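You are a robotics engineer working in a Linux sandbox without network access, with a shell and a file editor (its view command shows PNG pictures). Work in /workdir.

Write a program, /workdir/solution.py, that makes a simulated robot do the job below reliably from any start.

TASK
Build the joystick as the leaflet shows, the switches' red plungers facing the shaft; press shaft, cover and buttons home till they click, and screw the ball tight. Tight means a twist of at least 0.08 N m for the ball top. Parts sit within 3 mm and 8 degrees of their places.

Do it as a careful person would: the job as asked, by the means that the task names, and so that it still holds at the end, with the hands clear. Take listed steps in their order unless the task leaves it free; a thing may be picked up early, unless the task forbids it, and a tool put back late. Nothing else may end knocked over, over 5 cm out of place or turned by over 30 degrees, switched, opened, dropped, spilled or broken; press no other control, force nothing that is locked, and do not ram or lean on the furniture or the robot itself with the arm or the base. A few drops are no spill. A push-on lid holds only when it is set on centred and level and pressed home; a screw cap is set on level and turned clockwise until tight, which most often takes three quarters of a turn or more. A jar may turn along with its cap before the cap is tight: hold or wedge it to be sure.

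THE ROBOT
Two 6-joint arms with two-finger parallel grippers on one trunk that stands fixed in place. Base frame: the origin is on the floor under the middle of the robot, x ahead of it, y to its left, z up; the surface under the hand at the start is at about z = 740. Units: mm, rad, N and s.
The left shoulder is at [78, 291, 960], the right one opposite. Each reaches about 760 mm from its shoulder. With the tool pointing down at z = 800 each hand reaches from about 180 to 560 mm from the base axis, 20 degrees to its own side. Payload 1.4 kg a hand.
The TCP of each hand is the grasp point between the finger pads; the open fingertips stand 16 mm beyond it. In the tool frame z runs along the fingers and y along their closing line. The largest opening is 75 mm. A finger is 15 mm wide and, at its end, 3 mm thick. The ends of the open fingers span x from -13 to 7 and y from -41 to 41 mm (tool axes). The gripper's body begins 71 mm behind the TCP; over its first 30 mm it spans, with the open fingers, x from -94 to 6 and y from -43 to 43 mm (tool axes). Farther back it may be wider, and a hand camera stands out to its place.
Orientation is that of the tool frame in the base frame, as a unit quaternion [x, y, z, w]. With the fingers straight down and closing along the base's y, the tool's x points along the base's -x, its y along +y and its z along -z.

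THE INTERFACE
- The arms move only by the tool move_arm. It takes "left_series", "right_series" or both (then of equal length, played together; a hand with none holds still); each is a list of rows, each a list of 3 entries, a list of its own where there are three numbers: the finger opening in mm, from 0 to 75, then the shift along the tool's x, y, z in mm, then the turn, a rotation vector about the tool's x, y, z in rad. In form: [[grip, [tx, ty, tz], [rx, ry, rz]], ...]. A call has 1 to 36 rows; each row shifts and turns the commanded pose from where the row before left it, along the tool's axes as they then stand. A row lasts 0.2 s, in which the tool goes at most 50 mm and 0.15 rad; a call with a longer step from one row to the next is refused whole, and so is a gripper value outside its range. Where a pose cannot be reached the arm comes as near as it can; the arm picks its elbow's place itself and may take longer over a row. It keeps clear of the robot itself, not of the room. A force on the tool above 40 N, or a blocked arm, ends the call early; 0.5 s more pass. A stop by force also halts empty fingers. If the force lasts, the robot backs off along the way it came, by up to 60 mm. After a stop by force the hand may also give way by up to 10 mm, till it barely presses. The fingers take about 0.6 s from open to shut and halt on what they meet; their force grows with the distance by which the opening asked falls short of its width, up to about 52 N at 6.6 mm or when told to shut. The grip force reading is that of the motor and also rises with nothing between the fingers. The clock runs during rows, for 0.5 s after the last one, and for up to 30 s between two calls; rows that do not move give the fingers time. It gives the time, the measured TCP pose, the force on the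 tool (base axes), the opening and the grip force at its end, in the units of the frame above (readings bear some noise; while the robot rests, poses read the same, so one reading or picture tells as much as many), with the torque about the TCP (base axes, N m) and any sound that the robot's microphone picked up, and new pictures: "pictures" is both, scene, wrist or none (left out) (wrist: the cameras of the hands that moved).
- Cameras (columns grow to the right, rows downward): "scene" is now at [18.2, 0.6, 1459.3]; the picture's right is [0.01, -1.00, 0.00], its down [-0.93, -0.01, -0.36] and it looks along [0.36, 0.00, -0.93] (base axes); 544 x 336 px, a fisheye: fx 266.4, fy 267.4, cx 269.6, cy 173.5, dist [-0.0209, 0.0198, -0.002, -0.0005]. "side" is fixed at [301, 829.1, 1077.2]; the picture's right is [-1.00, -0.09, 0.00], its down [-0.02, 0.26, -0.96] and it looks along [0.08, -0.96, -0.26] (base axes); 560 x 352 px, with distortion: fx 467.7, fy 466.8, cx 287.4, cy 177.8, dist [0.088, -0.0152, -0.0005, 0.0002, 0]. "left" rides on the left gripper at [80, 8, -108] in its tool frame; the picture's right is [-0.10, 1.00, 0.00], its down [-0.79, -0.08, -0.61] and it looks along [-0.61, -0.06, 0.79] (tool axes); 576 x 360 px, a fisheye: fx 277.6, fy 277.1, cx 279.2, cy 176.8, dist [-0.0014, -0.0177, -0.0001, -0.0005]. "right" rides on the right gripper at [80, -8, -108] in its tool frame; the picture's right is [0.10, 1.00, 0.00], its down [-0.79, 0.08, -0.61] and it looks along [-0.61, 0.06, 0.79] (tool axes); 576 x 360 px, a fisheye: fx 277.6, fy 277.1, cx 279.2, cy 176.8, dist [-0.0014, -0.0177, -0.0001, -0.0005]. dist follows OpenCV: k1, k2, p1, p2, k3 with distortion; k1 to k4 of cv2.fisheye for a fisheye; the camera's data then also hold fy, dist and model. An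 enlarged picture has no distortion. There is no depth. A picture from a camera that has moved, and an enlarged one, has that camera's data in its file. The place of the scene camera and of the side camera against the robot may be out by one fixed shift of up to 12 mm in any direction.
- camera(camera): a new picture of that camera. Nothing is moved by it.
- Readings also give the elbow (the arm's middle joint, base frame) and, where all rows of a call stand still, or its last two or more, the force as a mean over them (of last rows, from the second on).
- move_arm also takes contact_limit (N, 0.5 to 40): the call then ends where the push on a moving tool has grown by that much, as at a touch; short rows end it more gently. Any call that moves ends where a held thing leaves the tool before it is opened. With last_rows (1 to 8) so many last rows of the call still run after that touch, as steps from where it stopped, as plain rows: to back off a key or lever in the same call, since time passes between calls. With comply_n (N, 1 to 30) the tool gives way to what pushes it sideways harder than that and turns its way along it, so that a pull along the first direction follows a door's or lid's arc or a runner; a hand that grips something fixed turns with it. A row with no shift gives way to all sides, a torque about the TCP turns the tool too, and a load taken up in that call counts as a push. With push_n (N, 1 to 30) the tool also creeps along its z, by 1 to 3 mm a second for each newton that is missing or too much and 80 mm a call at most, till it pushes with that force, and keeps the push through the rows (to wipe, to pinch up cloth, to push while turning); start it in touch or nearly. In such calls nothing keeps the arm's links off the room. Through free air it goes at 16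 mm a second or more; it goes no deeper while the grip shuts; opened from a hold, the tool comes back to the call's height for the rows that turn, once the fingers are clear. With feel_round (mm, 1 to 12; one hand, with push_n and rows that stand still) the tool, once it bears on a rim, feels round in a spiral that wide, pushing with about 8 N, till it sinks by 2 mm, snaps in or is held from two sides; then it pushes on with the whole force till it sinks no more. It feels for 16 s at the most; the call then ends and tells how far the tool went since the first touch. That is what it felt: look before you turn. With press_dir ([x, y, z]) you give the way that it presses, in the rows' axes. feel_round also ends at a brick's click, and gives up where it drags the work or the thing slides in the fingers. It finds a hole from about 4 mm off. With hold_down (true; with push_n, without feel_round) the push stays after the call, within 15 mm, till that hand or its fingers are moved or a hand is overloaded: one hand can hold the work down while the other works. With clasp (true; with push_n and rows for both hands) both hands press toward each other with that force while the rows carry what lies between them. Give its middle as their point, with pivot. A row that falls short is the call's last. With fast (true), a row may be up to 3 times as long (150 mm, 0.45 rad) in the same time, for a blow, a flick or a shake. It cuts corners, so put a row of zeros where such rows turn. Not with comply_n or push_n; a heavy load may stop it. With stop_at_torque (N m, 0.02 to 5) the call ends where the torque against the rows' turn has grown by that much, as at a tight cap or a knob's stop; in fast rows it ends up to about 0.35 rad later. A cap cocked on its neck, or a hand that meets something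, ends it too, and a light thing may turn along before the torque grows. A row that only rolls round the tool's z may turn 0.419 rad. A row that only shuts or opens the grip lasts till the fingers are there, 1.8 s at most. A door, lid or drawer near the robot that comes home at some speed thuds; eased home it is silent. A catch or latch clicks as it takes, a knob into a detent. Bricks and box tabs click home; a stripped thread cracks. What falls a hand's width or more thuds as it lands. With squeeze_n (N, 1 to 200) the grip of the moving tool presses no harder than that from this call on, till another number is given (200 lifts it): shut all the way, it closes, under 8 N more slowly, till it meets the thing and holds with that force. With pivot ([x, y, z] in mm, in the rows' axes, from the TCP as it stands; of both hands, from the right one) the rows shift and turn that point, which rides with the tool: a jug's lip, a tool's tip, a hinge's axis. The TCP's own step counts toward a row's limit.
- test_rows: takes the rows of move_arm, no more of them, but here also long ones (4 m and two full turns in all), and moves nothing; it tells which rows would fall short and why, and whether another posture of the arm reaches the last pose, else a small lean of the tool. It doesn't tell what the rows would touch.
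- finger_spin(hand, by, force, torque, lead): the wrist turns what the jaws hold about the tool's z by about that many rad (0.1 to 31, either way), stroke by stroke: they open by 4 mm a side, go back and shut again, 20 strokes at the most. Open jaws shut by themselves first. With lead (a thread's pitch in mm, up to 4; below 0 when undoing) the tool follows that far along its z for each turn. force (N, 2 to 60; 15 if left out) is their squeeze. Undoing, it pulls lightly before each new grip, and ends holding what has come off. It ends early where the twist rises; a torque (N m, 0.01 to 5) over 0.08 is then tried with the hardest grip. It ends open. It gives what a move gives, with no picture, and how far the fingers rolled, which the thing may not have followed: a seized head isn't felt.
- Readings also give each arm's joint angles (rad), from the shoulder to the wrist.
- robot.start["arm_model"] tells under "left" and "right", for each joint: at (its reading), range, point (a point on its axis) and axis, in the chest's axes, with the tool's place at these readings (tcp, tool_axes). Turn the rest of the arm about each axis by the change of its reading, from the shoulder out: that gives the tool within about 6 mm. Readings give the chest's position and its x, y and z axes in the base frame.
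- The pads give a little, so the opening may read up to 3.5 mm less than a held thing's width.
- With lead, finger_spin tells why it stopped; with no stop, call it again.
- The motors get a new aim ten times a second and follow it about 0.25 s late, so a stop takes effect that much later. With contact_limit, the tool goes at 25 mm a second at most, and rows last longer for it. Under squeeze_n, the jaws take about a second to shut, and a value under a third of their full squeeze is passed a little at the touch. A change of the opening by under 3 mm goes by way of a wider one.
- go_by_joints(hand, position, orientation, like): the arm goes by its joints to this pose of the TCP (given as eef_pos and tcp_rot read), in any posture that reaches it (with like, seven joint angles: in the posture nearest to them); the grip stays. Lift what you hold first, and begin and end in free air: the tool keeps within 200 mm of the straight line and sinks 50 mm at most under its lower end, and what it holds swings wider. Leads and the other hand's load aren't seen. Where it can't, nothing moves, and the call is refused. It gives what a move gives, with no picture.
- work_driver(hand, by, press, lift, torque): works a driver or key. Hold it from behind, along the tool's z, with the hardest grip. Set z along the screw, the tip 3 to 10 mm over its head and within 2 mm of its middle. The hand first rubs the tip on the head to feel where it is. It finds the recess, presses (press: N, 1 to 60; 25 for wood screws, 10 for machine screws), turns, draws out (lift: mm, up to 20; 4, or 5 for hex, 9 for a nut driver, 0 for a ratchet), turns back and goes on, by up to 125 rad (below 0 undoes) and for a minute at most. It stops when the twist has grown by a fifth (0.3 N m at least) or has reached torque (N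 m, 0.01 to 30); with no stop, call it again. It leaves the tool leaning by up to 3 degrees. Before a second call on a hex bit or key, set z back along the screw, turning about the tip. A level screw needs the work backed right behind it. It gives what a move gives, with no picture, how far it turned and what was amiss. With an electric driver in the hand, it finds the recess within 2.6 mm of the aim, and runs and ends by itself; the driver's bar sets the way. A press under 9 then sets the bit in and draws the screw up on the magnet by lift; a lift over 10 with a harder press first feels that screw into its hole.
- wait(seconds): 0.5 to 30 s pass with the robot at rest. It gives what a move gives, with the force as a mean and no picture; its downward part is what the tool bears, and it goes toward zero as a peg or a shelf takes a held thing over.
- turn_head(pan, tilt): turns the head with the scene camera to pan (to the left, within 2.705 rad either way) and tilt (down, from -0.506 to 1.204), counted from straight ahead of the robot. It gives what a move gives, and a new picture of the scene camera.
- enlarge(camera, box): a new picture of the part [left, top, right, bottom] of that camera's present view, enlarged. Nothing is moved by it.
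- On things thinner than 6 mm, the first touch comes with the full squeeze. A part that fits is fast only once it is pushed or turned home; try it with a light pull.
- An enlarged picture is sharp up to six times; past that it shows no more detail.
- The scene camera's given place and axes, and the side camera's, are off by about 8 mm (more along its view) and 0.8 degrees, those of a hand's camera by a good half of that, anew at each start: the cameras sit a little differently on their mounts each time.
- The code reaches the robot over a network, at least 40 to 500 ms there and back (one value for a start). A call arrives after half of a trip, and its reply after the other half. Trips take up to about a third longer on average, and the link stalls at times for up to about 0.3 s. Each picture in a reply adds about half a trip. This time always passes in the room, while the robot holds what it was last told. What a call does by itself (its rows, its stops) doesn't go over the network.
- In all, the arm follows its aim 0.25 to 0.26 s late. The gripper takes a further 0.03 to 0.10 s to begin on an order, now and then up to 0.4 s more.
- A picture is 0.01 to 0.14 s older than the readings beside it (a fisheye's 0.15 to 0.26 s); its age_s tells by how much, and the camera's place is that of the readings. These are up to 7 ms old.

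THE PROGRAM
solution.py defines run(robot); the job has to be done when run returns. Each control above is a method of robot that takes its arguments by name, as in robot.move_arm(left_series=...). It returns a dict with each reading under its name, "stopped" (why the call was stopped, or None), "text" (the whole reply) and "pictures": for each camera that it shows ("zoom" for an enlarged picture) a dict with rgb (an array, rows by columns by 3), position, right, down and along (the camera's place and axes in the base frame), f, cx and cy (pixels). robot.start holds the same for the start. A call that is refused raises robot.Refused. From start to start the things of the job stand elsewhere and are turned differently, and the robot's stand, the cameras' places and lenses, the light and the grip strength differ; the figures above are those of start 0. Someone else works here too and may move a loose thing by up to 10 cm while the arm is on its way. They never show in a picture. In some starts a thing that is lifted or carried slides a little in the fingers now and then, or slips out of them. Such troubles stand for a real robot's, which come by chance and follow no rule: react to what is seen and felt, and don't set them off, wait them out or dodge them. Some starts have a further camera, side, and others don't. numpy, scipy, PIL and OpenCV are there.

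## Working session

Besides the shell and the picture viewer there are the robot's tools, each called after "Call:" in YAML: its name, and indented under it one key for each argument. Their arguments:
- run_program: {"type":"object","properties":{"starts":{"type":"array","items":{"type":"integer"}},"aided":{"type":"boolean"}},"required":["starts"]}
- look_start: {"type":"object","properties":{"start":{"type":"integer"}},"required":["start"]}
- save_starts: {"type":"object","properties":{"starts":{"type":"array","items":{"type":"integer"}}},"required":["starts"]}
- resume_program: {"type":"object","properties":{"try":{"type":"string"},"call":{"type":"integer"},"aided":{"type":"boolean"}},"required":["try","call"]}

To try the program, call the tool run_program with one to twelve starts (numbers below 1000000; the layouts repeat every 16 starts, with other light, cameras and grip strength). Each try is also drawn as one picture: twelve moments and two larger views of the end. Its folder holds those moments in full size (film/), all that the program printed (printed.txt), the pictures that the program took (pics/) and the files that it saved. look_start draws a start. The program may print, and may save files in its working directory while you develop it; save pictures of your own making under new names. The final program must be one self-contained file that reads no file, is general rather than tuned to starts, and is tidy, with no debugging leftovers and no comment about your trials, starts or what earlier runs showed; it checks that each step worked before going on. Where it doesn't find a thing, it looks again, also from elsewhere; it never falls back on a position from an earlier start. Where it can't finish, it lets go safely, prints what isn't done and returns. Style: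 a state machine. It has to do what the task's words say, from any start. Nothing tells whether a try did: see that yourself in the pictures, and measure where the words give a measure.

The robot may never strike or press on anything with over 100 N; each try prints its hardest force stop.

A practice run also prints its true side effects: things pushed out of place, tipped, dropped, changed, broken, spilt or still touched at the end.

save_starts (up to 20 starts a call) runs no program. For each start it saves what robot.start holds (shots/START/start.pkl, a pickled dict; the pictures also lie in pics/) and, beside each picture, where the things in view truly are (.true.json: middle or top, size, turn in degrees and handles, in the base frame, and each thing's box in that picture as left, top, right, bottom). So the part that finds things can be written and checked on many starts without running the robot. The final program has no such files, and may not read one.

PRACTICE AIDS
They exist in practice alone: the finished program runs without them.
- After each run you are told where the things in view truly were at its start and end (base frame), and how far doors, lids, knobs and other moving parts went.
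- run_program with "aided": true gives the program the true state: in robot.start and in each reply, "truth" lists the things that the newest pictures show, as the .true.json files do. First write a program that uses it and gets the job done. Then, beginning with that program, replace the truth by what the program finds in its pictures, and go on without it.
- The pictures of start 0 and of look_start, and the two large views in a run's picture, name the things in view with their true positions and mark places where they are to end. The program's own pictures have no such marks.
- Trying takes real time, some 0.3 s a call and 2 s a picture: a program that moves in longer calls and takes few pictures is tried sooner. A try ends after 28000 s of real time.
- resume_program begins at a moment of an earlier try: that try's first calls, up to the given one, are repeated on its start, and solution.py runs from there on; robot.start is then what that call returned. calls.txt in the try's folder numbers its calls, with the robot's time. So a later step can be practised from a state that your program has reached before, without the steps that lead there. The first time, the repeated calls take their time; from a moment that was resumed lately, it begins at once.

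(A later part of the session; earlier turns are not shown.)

```bash
cd /workdir && cat src/d_vision.py src/c_parts.py
```

```text
# ----------------------------------------------------------------------------
# Vision: fitting the edges of a shape to an enlarged picture
# ----------------------------------------------------------------------------


@dataclass
class Fit:
    pose: np.ndarray
    score: float = 0.0
    count: int = 0
    information: np.ndarray = field(default_factory=lambda: np.zeros((6, 6)))

    @property
    def merit(self):
        return self.score * self.count / (self.count + 15)


def camera_pose(data):
    u, _, vt = np.linalg.svd(np.c_[data["right"], data["down"], data["along"]])
    return pose(data["position"], u @ vt)


def sample(image, where):
    where = where.astype(np.float32)
    return cv2.remap(image, where[..., 0], where[..., 1], cv2.INTER_LINEAR,
                     borderMode=cv2.BORDER_REPLICATE)


class Picture:
    """An enlarged picture. All poses in here are in the camera's frame."""

    def __init__(self, data):
        self.rgb = np.ascontiguousarray(data["rgb"])
        self.focal = data["f"]
        self.centre = np.array([data["cx"], data["cy"]])
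        self.size = np.array(self.rgb.shape[1::-1])
        self.read = camera_pose(data)
        self.blockers = []
        self.tone = cv2.GaussianBlur(np.log(self.rgb.astype(np.float32) + 25), (0, 0), 0.9)
        grain = np.median(np.linalg.norm(self.tone[2:] - self.tone[:-2], axis=2))
        self.faint = max(0.025, 2.2 * float(grain))
        self.edge_maps = {}

    def pixels(self, points):
        return points[..., :2] / np.maximum(points[..., 2:], 1) * self.focal + self.centre

    def inside(self, pixels, border=3):
        return ((pixels > border) & (pixels < self.size - 1 - border)).all(-1)

    def visible_edges(self, shape, at, framed=True):
        """Edge points of the shape (in its frame) and their normals in the picture."""
        eye = inverse(at)[:3, 3]
        points, tangents = shape.edges(eye)
        keep = ~hidden(points, eye, shape.solids)
        seen = apply(at, points)
        keep &= ~hidden(seen, np.zeros(3), self.blockers, skin=0) & (seen[:, 2] > 30)
        if framed:
            keep &= self.inside(self.pixels(seen))
        seen = seen[keep]
        run = self.pixels(seen + 0.1 * tangents[keep] @ at[:3, :3].T) - self.pixels(seen)
        run /= np.linalg.norm(run, axis=1, keepdims=True) + 1e-9
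        return points[keep], run[:, ::-1] * [-1, 1]

    def nearest_edges(self, pixels, normals, reach):
        """Offset along each normal to the likeliest edge, and that edge's strength."""
        steps = np.arange(-math.ceil(reach) - 2, math.ceil(reach) + 3.0)
        across = pixels[:, None] + steps[:, None] * normals[:, None]
        along = normals[:, None, ::-1] * [1.5, -1.5]
        profile = sum(sample(self.tone, across + k * along) for k in (-1, 0, 1)) / 3
        slope = np.linalg.norm(profile[:, 2:] - profile[:, :-2], axis=2)
        before, here, after = slope[:, :-2], slope[:, 1:-1], slope[:, 2:]
        steps = steps[2:-2]
        merit = np.sqrt(np.minimum(here, 0.5)) * np.exp(-0.5 * (steps / (0.6 * reach)) ** 2)
        merit *= (here >= before) & (here > after)
        best = np.arange(len(pixels)), merit.argmax(1)
        a, b, c = before[best], here[best], after[best]
        offset = steps[best[1]] + np.clip(0.5 * (a - c) / (a - 2 * b + c - 1e-9), -0.5, 0.5)
        return offset, b * (merit[best] > 0)

    def refine(self, shape, start, expected, spread, reaches=(8, 6, 4, 3, 2, 2)):
        """Least-squares pose, held to the expected one by its covariance `spread`."""
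        fit = Fit(start)
        prior = np.linalg.inv(spread)
        for reach in reaches:
            points, normals = self.visible_edges(shape, fit.pose)
            if len(points) < 15:
                return Fit(start)
            seen = apply(fit.pose, points)
            offset, strength = self.nearest_edges(self.pixels(seen), normals, reach)
            pull = np.c_[normals, -(normals * seen[:, :2]).sum(1) / seen[:, 2]]
            pull *= self.focal / seen[:, 2:]
            slopes = np.c_[pull, np.cross(seen - fit.pose[:3, 3], pull)]
            weight = np.clip((strength / self.faint - 1) / 3, 0, 1)
            weight *= (2 / reach) ** 2 / (1 + (offset / (0.35 * reach)) ** 2) ** 2
            information = slopes.T @ (slopes * weight[:, None])
            step = np.linalg.solve(information + prior, slopes.T @ (weight * offset)
                                   + prior @ difference(expected, fit.pose))
            good = (np.abs(offset - slopes @ step) < 1.2) & (strength > 1.3 * self.faint)
            fit = Fit(nudged(fit.pose, step), float(good.mean()), len(points), information)
        return fit

    @cached_property
    def edge_layers(self):
        """Edge strength in eight directions."""
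        dx, dy = (cv2.Sobel(self.tone, cv2.CV_32F, *d) / 4 for d in ((1, 0), (0, 1)))
        xx, xy, yy = (np.einsum("ijk,ijk->ij", a, b) for a, b in ((dx, dx), (dx, dy), (dy, dy)))
        slopes = [np.sqrt(np.abs((xx + yy) / 2 + (xx - yy) / 2 * math.cos(a) + xy * math.sin(a)))
                  for a in np.arange(8) * math.pi / 4]
        return [(255 * np.sqrt(np.clip((slopes[k] - slopes[k - 4]) / (5 * self.faint) - 0.1, 0, 1)))
                .astype(np.uint8) for k in range(8)]

    def edge_map(self, blur):
        """The layers widened by `blur` pixels, with a neutral border for all beyond the frame."""
        if blur not in self.edge_maps:
            wide = (cv2.blur(cv2.dilate(layer, np.ones((blur, blur), np.uint8)), (blur, blur))
                    for layer in self.edge_layers)
            self.edge_maps[blur] = np.array([np.pad(layer, 1, constant_values=90) for layer in wide])
        return self.edge_maps[blur]

    def agreement(self, shape, start, grid, maps):
        """How well the shape's edges lie on the picture's, for each shift in the grid."""
        points, normals = self.visible_edges(shape, start, framed=False)
        if len(points) < 15:
            return np.zeros(len(grid))
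        every = np.linspace(0, len(points) - 1, min(len(points), 120)).astype(int)
        layer = np.round(np.arctan2(*normals[every].T[::-1]) * 8 / math.pi).astype(int) % 8
        seen = apply(start, points[every]).T.astype(np.float32)
        x, y, z = seen[:, None] + grid.T.astype(np.float32)[:, :, None]
        scale = float(self.focal) / np.maximum(z, 1)
        column, row = ((value * scale + float(centre + 1.5)).astype(np.int32).clip(0, int(size + 1))
                       for value, centre, size in zip((x, y), self.centre, self.size))
        return maps[layer, row, column].sum(1) / (len(every) + 10)

    def starts(self, shape, middle, doubt, up, period):
        """Poses round this one, slid and turned about `up`, the most promising first."""
        distance, scale = norm(middle[:3, 3]), self.focal / middle[2, 3]
        radius = np.linalg.norm(shape.skin, axis=1).max()
        shift = 2.5 * max(doubt[:2]) + doubt[2]
        stride = max(2.5 / scale, shift / 12)
        maps = self.edge_map(2 * round(stride * scale / 2) + 1)
        grid = np.array([[x, y, 0] for x in ladder(shift, stride) for y in ladder(shift, stride)])
        grid = grid @ swing(UP, up).T
        found = []
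        for turn in ladder(min(2.5 * doubt[5], period / 2), min(1.5 * stride / radius, 0.15)):
            for farther in ladder(2 * doubt[2] / distance, 1.5 * stride / radius):
                start = nudged(middle, np.r_[middle[:3, 3] * farther, up * turn])
                merit = self.agreement(shape, start, grid, maps)
                for _ in range(2):
                    best = merit.argmax()
                    found.append((merit[best], shifted(start, grid[best])))
                    merit[np.linalg.norm(grid - grid[best], axis=1) < 2.5 * stride] = 0
        return [start for _, start in sorted(found, key=lambda item: -item[0])]

    def search(self, shape, expected, spread, up, period=2 * math.pi, tries=4):
        """The best fit within `spread` of the expected pose, which may be turned about `up`."""
        def best_from(starts):
            turns = [np.r_[0, 0, 0, up * (difference(at, expected)[3:] @ up)] for at in starts]
            return max((self.refine(shape, start, nudged(expected, turn), spread)
                        for start, turn in zip(starts, turns)), key=lambda fit: fit.merit)

        basis = np.kron(np.eye(2), swing(UP, up))
        doubt = np.sqrt(np.diag(basis.T @ spread @ basis))
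        best = best_from(self.starts(shape, expected, doubt, up, period)[:tries])
        for _ in range(4):
            starts = [best.pose]
            if 0.3 < best.score < 0.7 and doubt[:3].max() > 4:
                near = np.minimum(doubt, [1.5, 1.5, 3, 0, 0, 0.02])
                starts += self.starts(shape, best.pose, near, up, period)[:2]
            again = best_from(starts)
            if again.merit < best.merit + 0.01:
                break
            best = again
        return best

    def girth(self, points):
        return cv2.arcLength(cv2.convexHull(np.float32(self.pixels(points))), True)

    def weight(self, shape, fit):
        """The merit of a fit, which grows with the size of the outline that it explains."""
        seen = apply(fit.pose, self.visible_edges(shape, fit.pose)[0])
        return (fit.merit - 0.3) * (self.girth(seen) / self.focal) ** 0.5 if len(seen) else -1

    def likeliest(self, shape, starts, shift, stride, count):
        """Those of many poses that agree best with the picture once slid by up to `shift`."""
        maps = self.edge_map(2 * round(stride * self.focal / starts[0][2, 3] / 2) + 1)
        grid = np.array([[x, y, 0] for x in ladder(shift, stride) for y in ladder(shift, stride)])
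        plain, found = maps.mean(), []
        for start in starts:
            merit = self.agreement(shape, start, grid, maps) - plain
            found.append((merit.max() * self.girth(apply(start, shape.skin)) ** 0.5,
                          shifted(start, grid[merit.argmax()])))
        return [start for _, start in sorted(found, key=lambda item: -item[0])[:count]]


def ladder(limit, step):
    count = round(limit / step)
    return np.arange(-count, count + 1) * step


def spread_of(frame, shift, turn):
    """A pose covariance from deviations along and about the axes of a frame."""
    basis = np.kron(np.eye(2), frame[:3, :3])
    return basis @ np.diag(np.r_[shift, turn].astype(float) ** 2) @ basis.T


def lens(focal, cx, cy):
    return np.array([[focal, 0, cx], [0, focal, cy], [0, 0, 1]])


def zoom_box(whole, direction, angle):
    """The box in a fisheye picture round a direction (camera axes), `angle` to each side."""
    off = math.hypot(*direction[:2]) + 1e-9
    middle = whole["f"] * direction[:2] / off * math.atan2(off, direction[2])
    half = int(np.clip(whole["f"] * angle, 48, 150))
    limit = np.array(whole["rgb"].shape[1::-1]) - 1 - half
    x, y = np.clip(middle + [whole["cx"], whole["cy"]], half, limit).astype(int).tolist()
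    return [x - half, y - half, x + half, y + half]


def top_view(tiles, scale=1.4, xs=(150, 860), ys=(-450, 520)):
    """Enlarged scene pictures joined into one that looks straight down on the bench."""
    eye = np.array(tiles[0]["position"])
    data = {"position": eye, "right": [0, -1, 0], "down": [-1, 0, 0], "along": [0, 0, -1],
            "f": scale * (eye[2] - TABLE), "cx": scale * (ys[1] - eye[1]),
            "cy": scale * (xs[1] - eye[0])}
    size = (round(scale * (ys[1] - ys[0])), round(scale * (xs[1] - xs[0])))
    rays = camera_pose(data)[:3, :3] @ inverse(lens(data["f"], data["cx"], data["cy"]))
    total, weights = np.zeros((*size[::-1], 3), np.float32), np.zeros(size[::-1], np.float32)
    for tile in tiles:
        warp = inverse(lens(tile["f"], tile["cx"], tile["cy"]) @ camera_pose(tile)[:3, :3].T @ rays)
        inner = np.pad(np.ones(np.subtract(tile["rgb"].shape[:2], 4), np.uint8), 2)
        weight = cv2.warpPerspective(cv2.distanceTransform(inner, cv2.DIST_L1, 3), warp, size) ** 2
        rgb = cv2.warpPerspective(tile["rgb"].astype(np.float32), warp, size)
        both = (weight > 1) & (weights > 1)
        if both.sum() > 500:
            rgb *= np.median((total[both] / weights[both, None] + 1) / (rgb[both] + 1), axis=0)
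        total += rgb * weight[..., None]
        weights += weight
    data["rgb"] = total / (weights[..., None] + 1e-6)
    return Picture(data)


def colour_masks(picture):
    """Which pixels have which colour, judged against the blue mat that fills the middle."""
    tone = np.log(cv2.GaussianBlur(picture.rgb.astype(np.float32), (0, 0), 1.0) + 8)
    rows, columns = tone.shape[:2]
    middle = np.s_[rows // 3:rows * 5 // 6:3, columns // 4:columns * 3 // 4:3]
    shown = picture.rgb.any(2)
    mat = np.median(tone[middle][shown[middle]], 0)
    red, green, blue = np.moveaxis(tone - mat, 2, 0)
    warm, leafy = red - blue, green - (red + blue) / 2
    level = (tone[..., 1] * 40).clip(0, 255).astype(np.uint8)
    glare = (green > 0.1) & (level - cv2.medianBlur(level, 61).astype(int) > 6)
    return {"mat": (abs(warm) < 0.16) & (abs(leafy) < 0.1) & (abs(green) < 0.6) & ~glare,
            "light": ((green > 0.05) & (warm > 0.2) | glare) & (warm < 1.1) & (abs(leafy) < 0.17),
            "dark": (green < -0.25) & (warm > 0.12) & (abs(leafy) < 0.2) & shown,
            "green": (leafy > 0.35) & (warm < 0.8),
            "blue": warm < -0.45,
            "red": (warm > 0.7) & (leafy < -0.1)}


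def patches(mask, clutter, radius, allowed, count):
    """The pixels where the mask best makes a patch of this radius with little round it."""
    inner, outer, crowd = (cv2.blur(layer.astype(np.float32), (2 * round(half) + 1,) * 2)
                           for layer, half in ((mask, 0.8 * radius), (mask, 1.6 * radius),
                                               (clutter, 1.3 * radius + 25)))
    response = (inner - 0.8 * (4 * outer - inner) / 3) * (1 - 0.9 * crowd) * allowed
    for _ in range(count):
        y, x = np.unravel_index(response.argmax(), response.shape)
        if response[y, x] < 0.05:
            return
        yield np.array([x, y])
        cv2.circle(response, (int(x), int(y)), round(2 * radius + 8), 0, -1)


def large_areas(mask, share):
    """The pixels of the mask's connected areas that have at least this share of the largest."""
    _, labels, stats, _ = cv2.connectedComponentsWithStats(mask.astype(np.uint8))
    areas = np.r_[0, stats[1:, cv2.CC_STAT_AREA]]
    return np.argwhere((areas >= max(1, share * areas.max()))[labels])[:, ::-1].astype(np.int32)
# ----------------------------------------------------------------------------
# The parts, each in a frame at the middle of its underside
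# ----------------------------------------------------------------------------

TABLE = 740.0
AXIS = (0.0, 16.0)
BUTTON_HOLES = [(22.0, -44.0), (-22.0, -44.0)]
PLATE_TOP, PEDESTAL_TOP, SOCKET_TOP = 13.0, 24.0, 24.4
COVER_TOP, BOSS_TOP = 34.0, 49.0
BALL_CENTRE = (0.0, 0.0, 16.0)
SHAFT_IN_HOLDER = pose([-27, 0, 6])
SWITCH_SEATS = [pose([*AXIS, 0], yaw=k * math.pi / 2) @ pose([0, -25, PEDESTAL_TOP])
                for k in range(4)]


def below(point):
    return np.array([point[0], point[1], TABLE])


def base_shape():
    shape = Shape(2.0)
    shape.block(94.8, 130.6, 2.2, PLATE_TOP, corner=6.5)
    shape.loop(rectangle(59.75, 27.75, (0, -44)), 13.9)
    for hole in BUTTON_HOLES:
        shape.ring(5.8, 14.7, hole)
    shape.block(22.7, 22.7, PLATE_TOP, SOCKET_TOP, AXIS, foot=False)
    shape.loop(rectangle(13.6, 13.6, AXIS), SOCKET_TOP)
    pedestal = Shape(1.5)
    pedestal.block(28.05, 16.05, PLATE_TOP - PEDESTAL_TOP, 0)
    for pin in [(10, 4), (-10, -4)]:
        pedestal.cone((1.48, 0), (1.48, 7.0), pin, rims=(False, False))
    for seat in SWITCH_SEATS:
        shape.add(pedestal, seat)
    return shape


def switch_shape():
    """The plunger points along y."""
    shape = Shape(1.0)
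    shape.block(28, 16, 0, 10, corner=1.6)
    for hole in [(10, 4), (-10, -4)]:
        shape.ring(1.79, 10, hole)
        shape.ring(1.79, 0, hole)
    shape.loop(rectangle(6.1, 5.1, (0, 5.5)), 10)
    shape.block(6, 4.25, 2.6, 7.6, (0, 10.12))
    shape.spacing = 2.0
    for y in (3.9, -3.9):
        shape.block(6, 0.8, 2.5, 7.4, (-17, y))
    shape.spacing = 1.0
    return shape


def shaft_shape():
    shape = Shape(1.5)
    shape.block(10, 10, 0, 10)
    shape.cone((4.9, 10), (4.9, 80), rims=(False, True))
    shape.cone((2.9, 81), (2.9, 89), rims=(False, False))
    return shape


def holder_shape():
    shape = Shape(2.0)
    shape.block(100, 44, 0, 4.6, corner=4)
    shape.block(23.1, 23.1, 4.6, 16.6, SHAFT_IN_HOLDER[:2, 3])
    shape.loop(rectangle(13, 13, SHAFT_IN_HOLDER[:2, 3]), 16.6)
    return shape


def ring_shape():
    shape = Shape(1.0)
    shape.cone((11.5, 0), (11.5, 12))
    shape.ring(6.5, 12)
    shape.ring(6.5, 0)
    return shape


def cover_shape():
    shape = Shape(2.5)
    shape.block(96, 132, 0, COVER_TOP, corner=8)
    shape.spacing = 1.5
    shape.cone((21.9, COVER_TOP), (21.9, BOSS_TOP), AXIS)
    shape.ring(9.9, BOSS_TOP, AXIS)
    for hole in BUTTON_HOLES:
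        shape.ring(12.2, COVER_TOP, hole)
    arrow = np.array([[-4.5, 28], [4.5, 28], [0, 36.3]])
    for k in range(4):
        shape.loop(arrow @ rot(UP * k * math.pi / 2)[:2, :2] + AXIS, COVER_TOP)
    return shape


def button_shape():
    shape = Shape(1.0)
    shape.cone((11.85, 0.3), (11.85, 17.35))
    shape.cone((14.5, 17.35), (14.5, 21), rims=(True, False))
    shape.cone((10.8, 22), (10.8, 27.1), rims=(False, True))
    return shape


def sleeve_shape():
    shape = Shape(1.0)
    shape.cone((19, 0), (19, 2.6))
    shape.cone((8.5, 2.6), (8.5, 31.4))
    shape.ring(5.25, 31.4)
    return shape


def ball_shape():
    shape = Shape(1.0)
    shape.balls.append((np.array(BALL_CENTRE), 17.08))
    shape.solids.append(hull(np.concatenate(
        [at_height(circle(16.6 * math.cos(a), count=12), 16 + 16.6 * math.sin(a))
         for a in np.linspace(-1.2, 1.3, 6)])))
    return shape


def leaflet_shape():
    shape = Shape(6.0)
    corners = np.array([[-210, 90, 265], [-210, -94, 3], [210, -94, 3], [210, 90, 265]], float)
    shape.lines(corners)
    shape.solids.append(hull(np.r_[corners, corners + [0, 6, -3]]))
    return shape


def feeder_shape():
    shape = Shape(4.0)
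    shape.block(120, 104, 0, 74, corner=4)
    return shape


@dataclass
class Hold:
    """A way to hold a part: between which point, how wide, the camera facing which ways."""
    point: tuple
    width: float
    yaws: tuple = tuple(np.arange(24) * math.pi / 12)
    cost: float = 0.0
    pad: tuple = (-0.5, 0, 10.3)  # where that point lies in the tool's frame
    skew: float = 0.0  # the angle between the jaws and the part's sides
    righting: bool = False  # it is a hold on a part that does not stand upright

    @property
    def spread(self):
        """How wide the part is for the jaws that come down round it."""
        return self.width + 20 * abs(self.skew)

    @property
    def sides(self):
        """The directions in which the jaws can close on the part."""
        return at_height(np.c_[-np.sin(self.yaws), np.cos(self.yaws)], 0)

    def squared(self, held):
        """The part's pose in the tool's frame once the jaws lie flat on it."""
        side = max(self.sides @ held[:3, :3].T, key=lambda side: side[1])
        point = apply(held, self.point)
        return pose(point, swing(side, [0, 1, 0])) @ pose(-point) @ held

    def grasp(self, yaw, tilt):
        """The tool in the part's frame."""
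        return hand_down(self.point, yaw + self.skew, tilt) @ inverse(pose(self.pad))


@dataclass(eq=False)
class Kind:
    name: str
    shape: Shape
    colour: str  # of the patch that gives it away in a view from above
    patch: tuple  # that patch's radius and height, and how far off the middle it may lie
    period: float = 2 * math.pi  # it looks the same when turned by this; 0 for a round thing
    holds: tuple = ()
    margin: float = 2.0
    rough: bool = False  # it is only an obstacle, and its shape is a rough one
    twist: float = 0.0  # how far the hand has to turn it before letting go
    weight: float = 0.1  # N
    skews: tuple = ()  # of holds that are good enough to move it about the bench
    mark: tuple = ()  # the middle of the patch, if only a small piece of the part has the colour
    topple: float = math.pi  # after a fall, it is looked for at leans up to this

    @property
    def height(self):
        return self.shape.skin[:, 2].max()

    @property
    def radius(self):
        return np.linalg.norm(self.shape.skin[:, :2], axis=1).max()

    @property
    def spot(self):
        return np.array(self.mark or (0, 0, self.height / 2))

    @property
    def reach(self):
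        return np.ptp(self.shape.skin, axis=0).max() / 2

    def attitudes(self, step):
        """Rotations that cover all the ways in which it can lie, to within so many mm."""
        z = np.arange(1, math.cos(self.topple) - 1e-6, -(step / self.reach) ** 2 / (2 * math.pi))
        a, out = np.arange(len(z)) * math.pi * (3 - math.sqrt(5)), np.sqrt(np.abs(1 - z * z))
        return [swing(UP, axis) @ rot(UP * turn)
                for axis in np.c_[out * np.cos(a), out * np.sin(a), z]
                for turn in np.arange(0, self.period + 1e-6, min(0.4, step / self.radius))]


ALONG_X, ALONG_Y = (0, math.pi), (math.pi / 2, -math.pi / 2)
LEAFLET = Kind("leaflet", leaflet_shape(), "light", (100, 80, 25), margin=14, rough=True)
FEEDER = Kind("label feeder", feeder_shape(), "dark", (55, 50, 50), math.pi, margin=25, rough=True)
HOLDER = Kind("holder", holder_shape(), "dark", (22, 4, 35))
BASE = Kind("base", base_shape(), "dark", (50, 10, 35), margin=0)
COVER = Kind("cover", cover_shape(), "light", (66, 30, 25), holds=(Hold((*AXIS, 43), 43.8),),
             weight=0.6, topple=0.9)
SWITCH = Kind("switch", switch_shape(), "red", (4, 9, 12), holds=(
    Hold((0, 2.1, 8), 20.2, ALONG_X), Hold((-2.9, 0, 8), 33.8, ALONG_Y, 0.5)),
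    skews=(0.15, -0.15, 0.3, -0.3, 0.45, -0.45, 0.6, -0.6), mark=(0, 7.5, 7.5))
SHAFT = Kind("shaft", shaft_shape(), "dark", (5, 5, 65), math.pi / 2, (Hold((0, 0, 66), 9.8),),
             weight=0.5)
RING = Kind("ring", ring_shape(), "light", (11, 12, 8), 0, (Hold((0, 0, 8.5), 23),), topple=1.6)
BUTTON = Kind("button", button_shape(), "green", (14, 20, 8), 0, (Hold((0, 0, 21.2), 29),))
SLEEVE = Kind("sleeve", sleeve_shape(), "dark", (18, 5, 10), 0, (Hold((0, 0, 22), 17),))
BALL = Kind("ball", ball_shape(), "blue", (16, 16, 8), 0,
            (Hold(BALL_CENTRE, 34, pad=(-2.5, 0, 6.5)),), twist=1.0, weight=0.25, topple=0.0)
KIT = [LEAFLET, COVER, BASE, FEEDER, HOLDER, BALL, *[BUTTON] * 2, *[SWITCH] * 4, RING, SLEEVE,
       SHAFT]
```

```bash
cd /workdir && cat src/f_plan.py
```

```text
# ----------------------------------------------------------------------------
# Planning: which hand holds a part how, and the way there
# ----------------------------------------------------------------------------

# Leans of the hand toward where its camera looks, and what each costs.
TILTS = {0.0: 0.0, 0.2: 0.5, -0.2: 0.8, 0.38: 1.2, -0.37: 1.6, 0.55: 2.0, 0.7: 2.8, 0.82: 3.5,
         1.05: 4.5}
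WIDE_TILTS = np.linspace(-0.6, 0.82, 8)  # all that the hand can lean just above the table
LIFT = 30.0
STROKE_GAP = 48.0
OWN_FRONT = 150.0  # the robot's own mounting plate ends here; it would also block the camera
OWN_PLATE = np.mgrid[OWN_FRONT:OWN_FRONT + 1, -390:391:15, 830:921:15].reshape(3, -1).T


@dataclass
class Plan:
    part: Thing
    hand: str
    hold: Hold
    grasp: np.ndarray  # the tool in the part's frame
    target: np.ndarray  # where the part is to go
    cost: float
    relay: bool = False  # the target is a spot on the bench


@dataclass
class Stroke:
    hand: str
    first: np.ndarray  # the tool's pose at its start, from the ball's centre
    angle: float
    cost: float


class Clutter:
    """All that a hand has to keep clear of."""

    def __init__(self, world, skip=None):
        points, margins = [OWN_PLATE], [np.zeros(len(OWN_PLATE))]
        for thing in world.things:
            carrier = thing.host or thing
            if thing.known and skip not in (thing, carrier):
                points.append(apply(thing.place, thing.kind.shape.skin))
                margins.append(np.full(len(points[-1]), carrier.kind.margin * world.caution))
        self.points, self.margins = np.concatenate(points), np.concatenate(margins)

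    def room(self, tool, gap, load=()):
        """The least distance from the gripper and from the solids it carries."""
        local = apply(inverse(tool), self.points)
        near = (np.abs(local - [0, 0, -80]) < [150, 130, 210]).all(1)
        solids = [*HAND_SOLIDS, *finger_solids(round(gap)), *load]
        return (outside(local[near], solids) - self.margins[near]).min(initial=50)

    def opening(self, tool, width):
        """The finger gap that is best for coming down round a part, and the room it leaves."""
        choices = [(width + 2 * play, min(self.room(shifted(tool, UP * up), width + 2 * play)
                                          for up in (0, 15, 35)), play) for play in (8, 5, 3)]
        return max(choices, key=lambda choice: min(choice[1] + 1, choice[2]))[:2]


def strain(world, hand, tools):
    """The cost of tool poses: high near the joints' limits, endless beyond them."""
    q = world.readings(hand, tools)
    slack = joint_slack(q)
    cost = 3 * np.clip(0.3 - slack, 0, None).sum(-1) + 0.1 * abs(q[..., 5]) + 0.5 * abs(q[..., 1])
    ahead = (tools @ [-WRIST_TO_TCP[0], 0, -110, 1])[..., 0] - OWN_FRONT
    cost += 0.03 * np.clip(115 - ahead, 0, None)
    lowest = (tools[..., 2, :3] @ np.concatenate(HAND_BOXES).T).min(-1) + tools[..., 2, 3]
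    return np.where((slack.min(-1) > 0.07) & (ahead > 75) & (lowest > TABLE - 1), cost, np.inf)


def near_body(tool):
    return tool[2, 3] < 930 and apply(tool, gripper_corners(40))[:, 0].min() < OWN_FRONT + 110


def blindness(grasp):
    """The cost of holding the cover so that the camera cannot see past its edge."""
    beyond = (np.abs(apply(grasp, CAMERA)[:2]) - COVER.shape.skin[:, :2].max(0)).max()
    return 0.2 * np.clip(20 - beyond, 0, 18)


def workable(kind, place, choices, most_lift):
    """The grasps that leave the hand clear of the part itself and, raised a bit, of the table."""
    found = []
    for hold, grasp, cost in choices:
        lift = max(0, TABLE + 1.5 - apply(place @ grasp, gripper_corners(hold.width))[:, 2].min())
        grasp = shifted(grasp, place[2, :3] * lift)
        solids = HAND_SOLIDS + finger_solids(round(hold.spread + 6))
        if lift < most_lift and outside(apply(inverse(grasp), kind.shape.skin), solids).min() > 0:
            found.append((hold, grasp, cost + hold.cost + 4 * abs(hold.skew)))
    if not found:
        raise Trouble(f"the fingers cannot get round the {kind.name}")
    holds, grasps, costs = zip(*found)
    return holds, np.array(grasps), np.array(costs)


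@lru_cache
def upright_grasps(kind, skews):
    choices = []
    for hold, skew in product(kind.holds, (0.0, *skews)):
        hold = replace(hold, skew=skew)
        for yaw, (tilt, cost) in product(hold.yaws, TILTS.items()):
            grasp = hold.grasp(yaw, tilt)
            choices.append((hold, grasp, cost + (kind is COVER and blindness(grasp))))
    return workable(kind, pose(UP * TABLE), choices, 2.5)


def righting_grasps(kind, place):
    """Grasps with level jaws on a toppled part; those that can right it farthest cost least."""
    choices = []
    for hold, skew in product(kind.holds, (0.0, *kind.skews)):
        hold = replace(hold, point=hold.point - UP * 2.5, skew=skew, righting=True)
        for (x, y, z), tilt in product(hold.sides @ place[:3, :3].T, WIDE_TILTS):
            if abs(z) < (0.75 if kind.period > 2 else 0.3):
                tool = hand_down(apply(place, hold.point), math.atan2(-x, y) + skew, tilt)
                grasp = inverse(place) @ tool @ inverse(pose(hold.pad))
                end = righted(kind, hold, inverse(hold.squared(inverse(grasp))))
                unsteady = 0.15 * apply(end, hold.point)[2] * (kind is SWITCH)
                choices.append((hold, grasp, 4 * abs(z) + abs(tilt) / 2 + 5 * lean(end) + unsteady))
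    return workable(kind, place, choices, 6)


def righted(kind, hold, grasp, flat=False):
    """The pose over a spot that is nearest to upright (or to flat) for a part held like this."""
    tilt = math.atan2(-grasp[2, 0], -grasp[2, 2])
    tilt -= flat * math.copysign(math.pi / 2, tilt)
    tool = hand_down([0, 0, 0], 0, np.clip(tilt, WIDE_TILTS[0], WIDE_TILTS[-1]))
    points = apply(tool @ inverse(grasp), kind.shape.skin)
    lowest = min(points[:, 2].min(), apply(tool, gripper_corners(hold.width))[:, 2].min() - 1.5)
    return shifted(tool @ inverse(grasp), -np.r_[points[:, :2].mean(0), lowest])


def turned(kind, at):
    """All the poses in which a part looks as it does in this one."""
    period = kind.period or math.pi / 12
    return [at @ pose(yaw=k * period) for k in range(round(2 * math.pi / period))]


def strains(world, tools, rise):
    """For each hand, the cost of tool poses from which it must be able to rise so far."""
    return np.array([np.maximum(strain(world, hand, tools),
                                strain(world, hand, shifted(tools, UP * rise)) / 2)
                     for hand in SIDES])


class Grips:
    """The ways to take hold of a thing, with their costs for each hand."""

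    def __init__(self, world, thing, skews=()):
        self.world, self.thing, self.clutter = world, thing, Clutter(world, thing)
        self.holds, self.grasps, self.costs = upright_grasps(thing.kind, skews)
        self.tools, self.confinements = None, {}
        self.attitude = pose()  # in which the thing is set down on the bench

    def righting(self):
        self.holds, self.grasps, self.costs = righting_grasps(self.thing.kind, self.thing.place)
        return self.at(self.thing.place)

    def at(self, place, rise=LIFT):
        self.tools = place @ self.grasps
        self.costs = self.costs + strains(self.world, self.tools, rise)
        for k in np.flatnonzero(np.isfinite(self.costs).any(0)):
            self.costs[:, k] += self.crowding(self.tools[k], self.holds[k].spread)
        return self

    def only(self, hand, hold, grasp):
        self.holds, self.grasps = [hold], grasp[None]
        self.costs = np.array([[0 if side == hand else np.inf] for side in SIDES])
        if hold.righting:
            self.attitude = righted(self.thing.kind, hold, grasp, self.thing.kind is SHAFT)
        return self

    def crowding(self, tool, width):
        room = self.clutter.opening(tool, width)[1]
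        return np.inf if room < 0 else 0.15 * max(0, 9 - room)

    def confinement(self, arm, k):
        if self.tools is not None and (arm, k) not in self.confinements:
            self.confinements[arm, k] = arm.confinement(self.tools[k])
        return self.confinements.get((arm, k), 0.0)

    def table(self, targets, rise=LIFT, twist=0.0):
        """The cost, by hand, target and grasp, of bringing the thing to the targets."""
        able = np.isfinite(self.costs).any(0)
        table = np.full((len(SIDES), len(targets), len(able)), np.inf)
        ends = [strains(self.world, (targets @ pose(yaw=-turn))[:, None] @ self.grasps[able], rise)
                for turn in {0.0, twist / 2, twist}]
        table[..., able] = self.costs[:, None, able] + np.max(ends, 0)
        return table

    def plan(self, targets, rise=LIFT, twist=0.0, extras=0.0):
        """The cheapest plan, or None; extras are further costs of the targets."""
        table = self.table(np.array(targets), rise, twist) + np.reshape(extras, (-1, 1))
        best, found = None, 0
        for _ in range(600):
            side, target, k = np.unravel_index(table.argmin(), table.shape)
            cost, table[side, target, k] = table[side, target, k], np.inf
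            if cost == np.inf or best and (cost > best.cost - 0.2 or found > 25):
                break
            arm, tool = self.world.arms[list(SIDES)[side]], targets[target] @ self.grasps[k]
            if self.confinement(arm, k) == np.inf:
                table[side, :, k] = np.inf
                continue
            bar = best.cost if best else np.inf
            cost += self.confinement(arm, k) + self.crowding(tool, self.holds[k].spread)
            found += cost < np.inf
            if cost < bar and (cost := cost + arm.confinement(tool)) < bar:
                best = Plan(self.thing, arm.hand, self.holds[k], self.grasps[k], targets[target],
                            cost)
        return best


def cheapest(plans):
    return min(filter(None, plans), key=lambda plan: plan.cost, default=None)


def depth_in(outline, points):
    """How far the points lie inside the convex hull of an outline; below zero outside it."""
    return -outside(points, [hull(outline[:, :2])])


def free_spots(world, grips, near, avoid=()):
    """Poses on the bench where a thing can be set down, and what each costs."""
    grid = np.mgrid[280:521:24, -300:301:24].reshape(2, -1).T.astype(float)
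    radius = np.linalg.norm(apply(grips.attitude, grips.thing.kind.shape.skin)[:, :2], axis=1).max()
    room = cKDTree(grips.clutter.points[:, :2]).query(grid)[0] - radius
    for outline in avoid:
        room = np.minimum(room, -depth_in(outline, grid) - radius)
    good = (room > 8) & (depth_in(world.bench, grid) > 0.8 * radius + 15)
    wanted = 110 if grips.holds[0].righting else 40
    cost = 0.04 * np.clip(wanted - room, 0, None) + np.linalg.norm(grid - near[:2], axis=1) / 400
    yaws = np.arange(12) * math.pi / 6
    spots = [pose([*spot, TABLE], yaw=yaw) for spot in grid[good] for yaw in yaws]
    return np.reshape(spots, (-1, 4, 4)), np.repeat(cost[good], len(yaws))


class Planner:
    """Plans the next move of a part toward the seat of a step."""

    def __init__(self, world, step):
        self.world, self.step = world, step
        self.seat = world.the(BASE).pose @ shifted(step.seat, UP * step.drop)

    def to_seat(self, grips):
        kind = self.step.kind
        return grips.plan(turned(kind, self.seat), self.step.clear - self.step.drop, kind.twist)

    def to_bench(self, grips, near, avoid=()):
        """Sets the part down where it can be taken up again for its seat."""
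        spots, costs = free_spots(self.world, grips, near, avoid)
        onward = Grips(self.world, grips.thing).at(self.seat, self.step.clear - self.step.drop)
        later = onward.table(spots).min((0, 2))
        if grips.holds[0].righting:
            leans = np.array([hand_down(UP * 25, yaw, tilt)
                              for yaw, tilt in product(ALONG_X, WIDE_TILTS[[0, -1]])])
            again = strains(self.world, spots[:, None] @ leans, LIFT)
            later = later.clip(0, 5) + again.clip(0, 3).sum(2).min(0)
        plan = grips.plan(spots @ grips.attitude, extras=costs + later)
        return plan and replace(plan, relay=True)

    def best(self, parts, steps):
        """Straight to the seat where that is easy, else by way of the bench; None if no way."""
        plan = cheapest(map(self.direct, parts))
        if plan is None or plan.cost > 4.5 and not self.step.relays:
            plan = (cheapest(map(self.relay, parts)) or plan
                    or cheapest(self.clearing(part, steps) for part in parts))
        return plan

    def direct(self, part):
        if not part.toppled:
            return self.to_seat(Grips(self.world, part).at(part.place))
        return self.to_seat(Grips(self.world, part).righting()) if part.kind is SHAFT else None

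    def relay(self, part, avoid=()):
        if part.toppled:
            plan = Grips(self.world, part).righting().plan([part.place])
            return plan and replace(plan, relay=True)
        if part.kind is SHAFT:
            return None
        grips = Grips(self.world, part, part.kind.skews).at(part.place)
        return self.to_bench(grips, part.place[:3, 3], avoid)

    def clearing(self, part, steps):
        """Moves another part out of the way of the hand."""
        for other in self.world.standing():
            near = min(norm((other.pose - at)[:2, 3]) for at in (part.place, self.seat))
            if other is part or not other.kind.holds or near > 150 + other.kind.radius:
                continue
            stood, other.pose = other.pose, None
            plan = self.direct(part) or self.relay(part)
            other.pose = stood
            if plan:
                avoid = [apply(at @ plan.grasp, gripper_corners(60))
                         for at in (part.place, plan.target)]
                step = next(step for step in steps if step.kind is other.kind and not step.done)
                if plan := Planner(self.world, step).relay(other, avoid):
                    return plan
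        return None


def vantages(world, point, distance):
    """Hands and their poses that show a point from different sides, the easiest first."""
    clutter, choices, eyes = Clutter(world), [], []
    for hand, yaw, tilt in product(SIDES, np.arange(12) * math.pi / 6, (-0.2, 0.0, 0.38)):
        tool = hand_down(point, yaw, tilt) @ pose(UP * -distance)
        choices.append((strain(world, hand, tool) + TILTS[tilt], hand, tool))
    for cost, hand, tool in sorted(choices, key=lambda choice: choice[0]):
        eye = apply(tool, CAMERA)
        if (cost < np.inf and all(norm(eye - other) > 90 for other in eyes)
                and clutter.room(tool, 75) > 12 and world.arms[hand].confinement(tool) < 1):
            eyes.append(eye)
            yield hand, tool


def swung(tool, centre, angle):
    """The pose turned clockwise about the upright line through a point."""
    return pose(centre, yaw=-angle) @ pose(-centre) @ tool


def turning_room(world, hand, tool, centre, angles):
    """For each angle, whether the open hand can be swung so far round the ball."""
    tools = np.array([swung(tool, centre, angle) for angle in angles])
    clutter = Clutter(world, world.the(BALL))
    costs = np.max([strain(world, hand, shifted(tools, UP * up)) for up in (-7, 10)], 0)
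    return [cost < np.inf and clutter.room(shifted(at, UP * -7), STROKE_GAP) > 4
            for cost, at in zip(costs, tools)]


def best_stroke(world, centre):
    """The longest easy stroke round the ball, or None."""
    angles, strokes = np.arange(140) * math.pi / 35, []
    for hand, (tilt, cost) in product(SIDES, TILTS.items()):
        grasp, run = shifted(BALL.holds[0].grasp(0, tilt), -np.array(BALL_CENTRE)), 0
        room = turning_room(world, hand, shifted(grasp, centre), centre, angles[:70])
        for angle, free in zip(angles, room + room):
            run = run + 1 if free else 0
            span = (run - 1) * angles[1]
            used = min(0.88 * span, 2.7)
            if used > 0.25:
                first = swung(grasp, np.zeros(3), angle - (span + used) / 2)
                strokes.append(Stroke(hand, first, used, 0.25 * cost - used - 0.05 * span))
    return cheapest(strokes)


def raised(side, q, height):
    """The arm's posture with the TCP straight above, as near as the joints allow."""
    tool = forward(side, q)
    tool[2, 3] = max(tool[2, 3], height)
    inward = (swivel_point(side) - tool[:3, 3]) * [0.01, 0.01, 0]
    while np.isnan(q := joints_for(side, tool)).any():
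        tool = shifted(tool, inward)
    return within_limits(q, 0.03)


def route(world, hand, start, goal, gap, load, floor):
    """Joint angles that lead straight up, across above everything, and straight down."""
    side, clutter = SIDES[hand], Clutter(world)
    ends = [forward(side, q)[2, 3] for q in (start, goal)]

    def room(level):
        a, b = raised(side, start, level), raised(side, goal, level)
        step = jacobian(side, (a + b) / 2) @ (b - a)
        path = np.linspace(a, b, 2 + int(norm(step[:3]) / 15 + norm(step[3:]) / 0.15))
        return min(clutter.room(forward(side, q + world.joint_errors(hand, q)), gap, load)
                   for q in path)

    levels = np.arange(max(floor, min(ends)), max(*ends, 960) + 1, 20)
    level = next((z for z in levels if room(z) > 16), None) or max(levels, key=room)
    up, down = ([raised(side, q, z) for z in np.arange(level, end, -25)]
                for q, end in zip((start, goal), ends))
    return up[::-1] + down + [goal]
```

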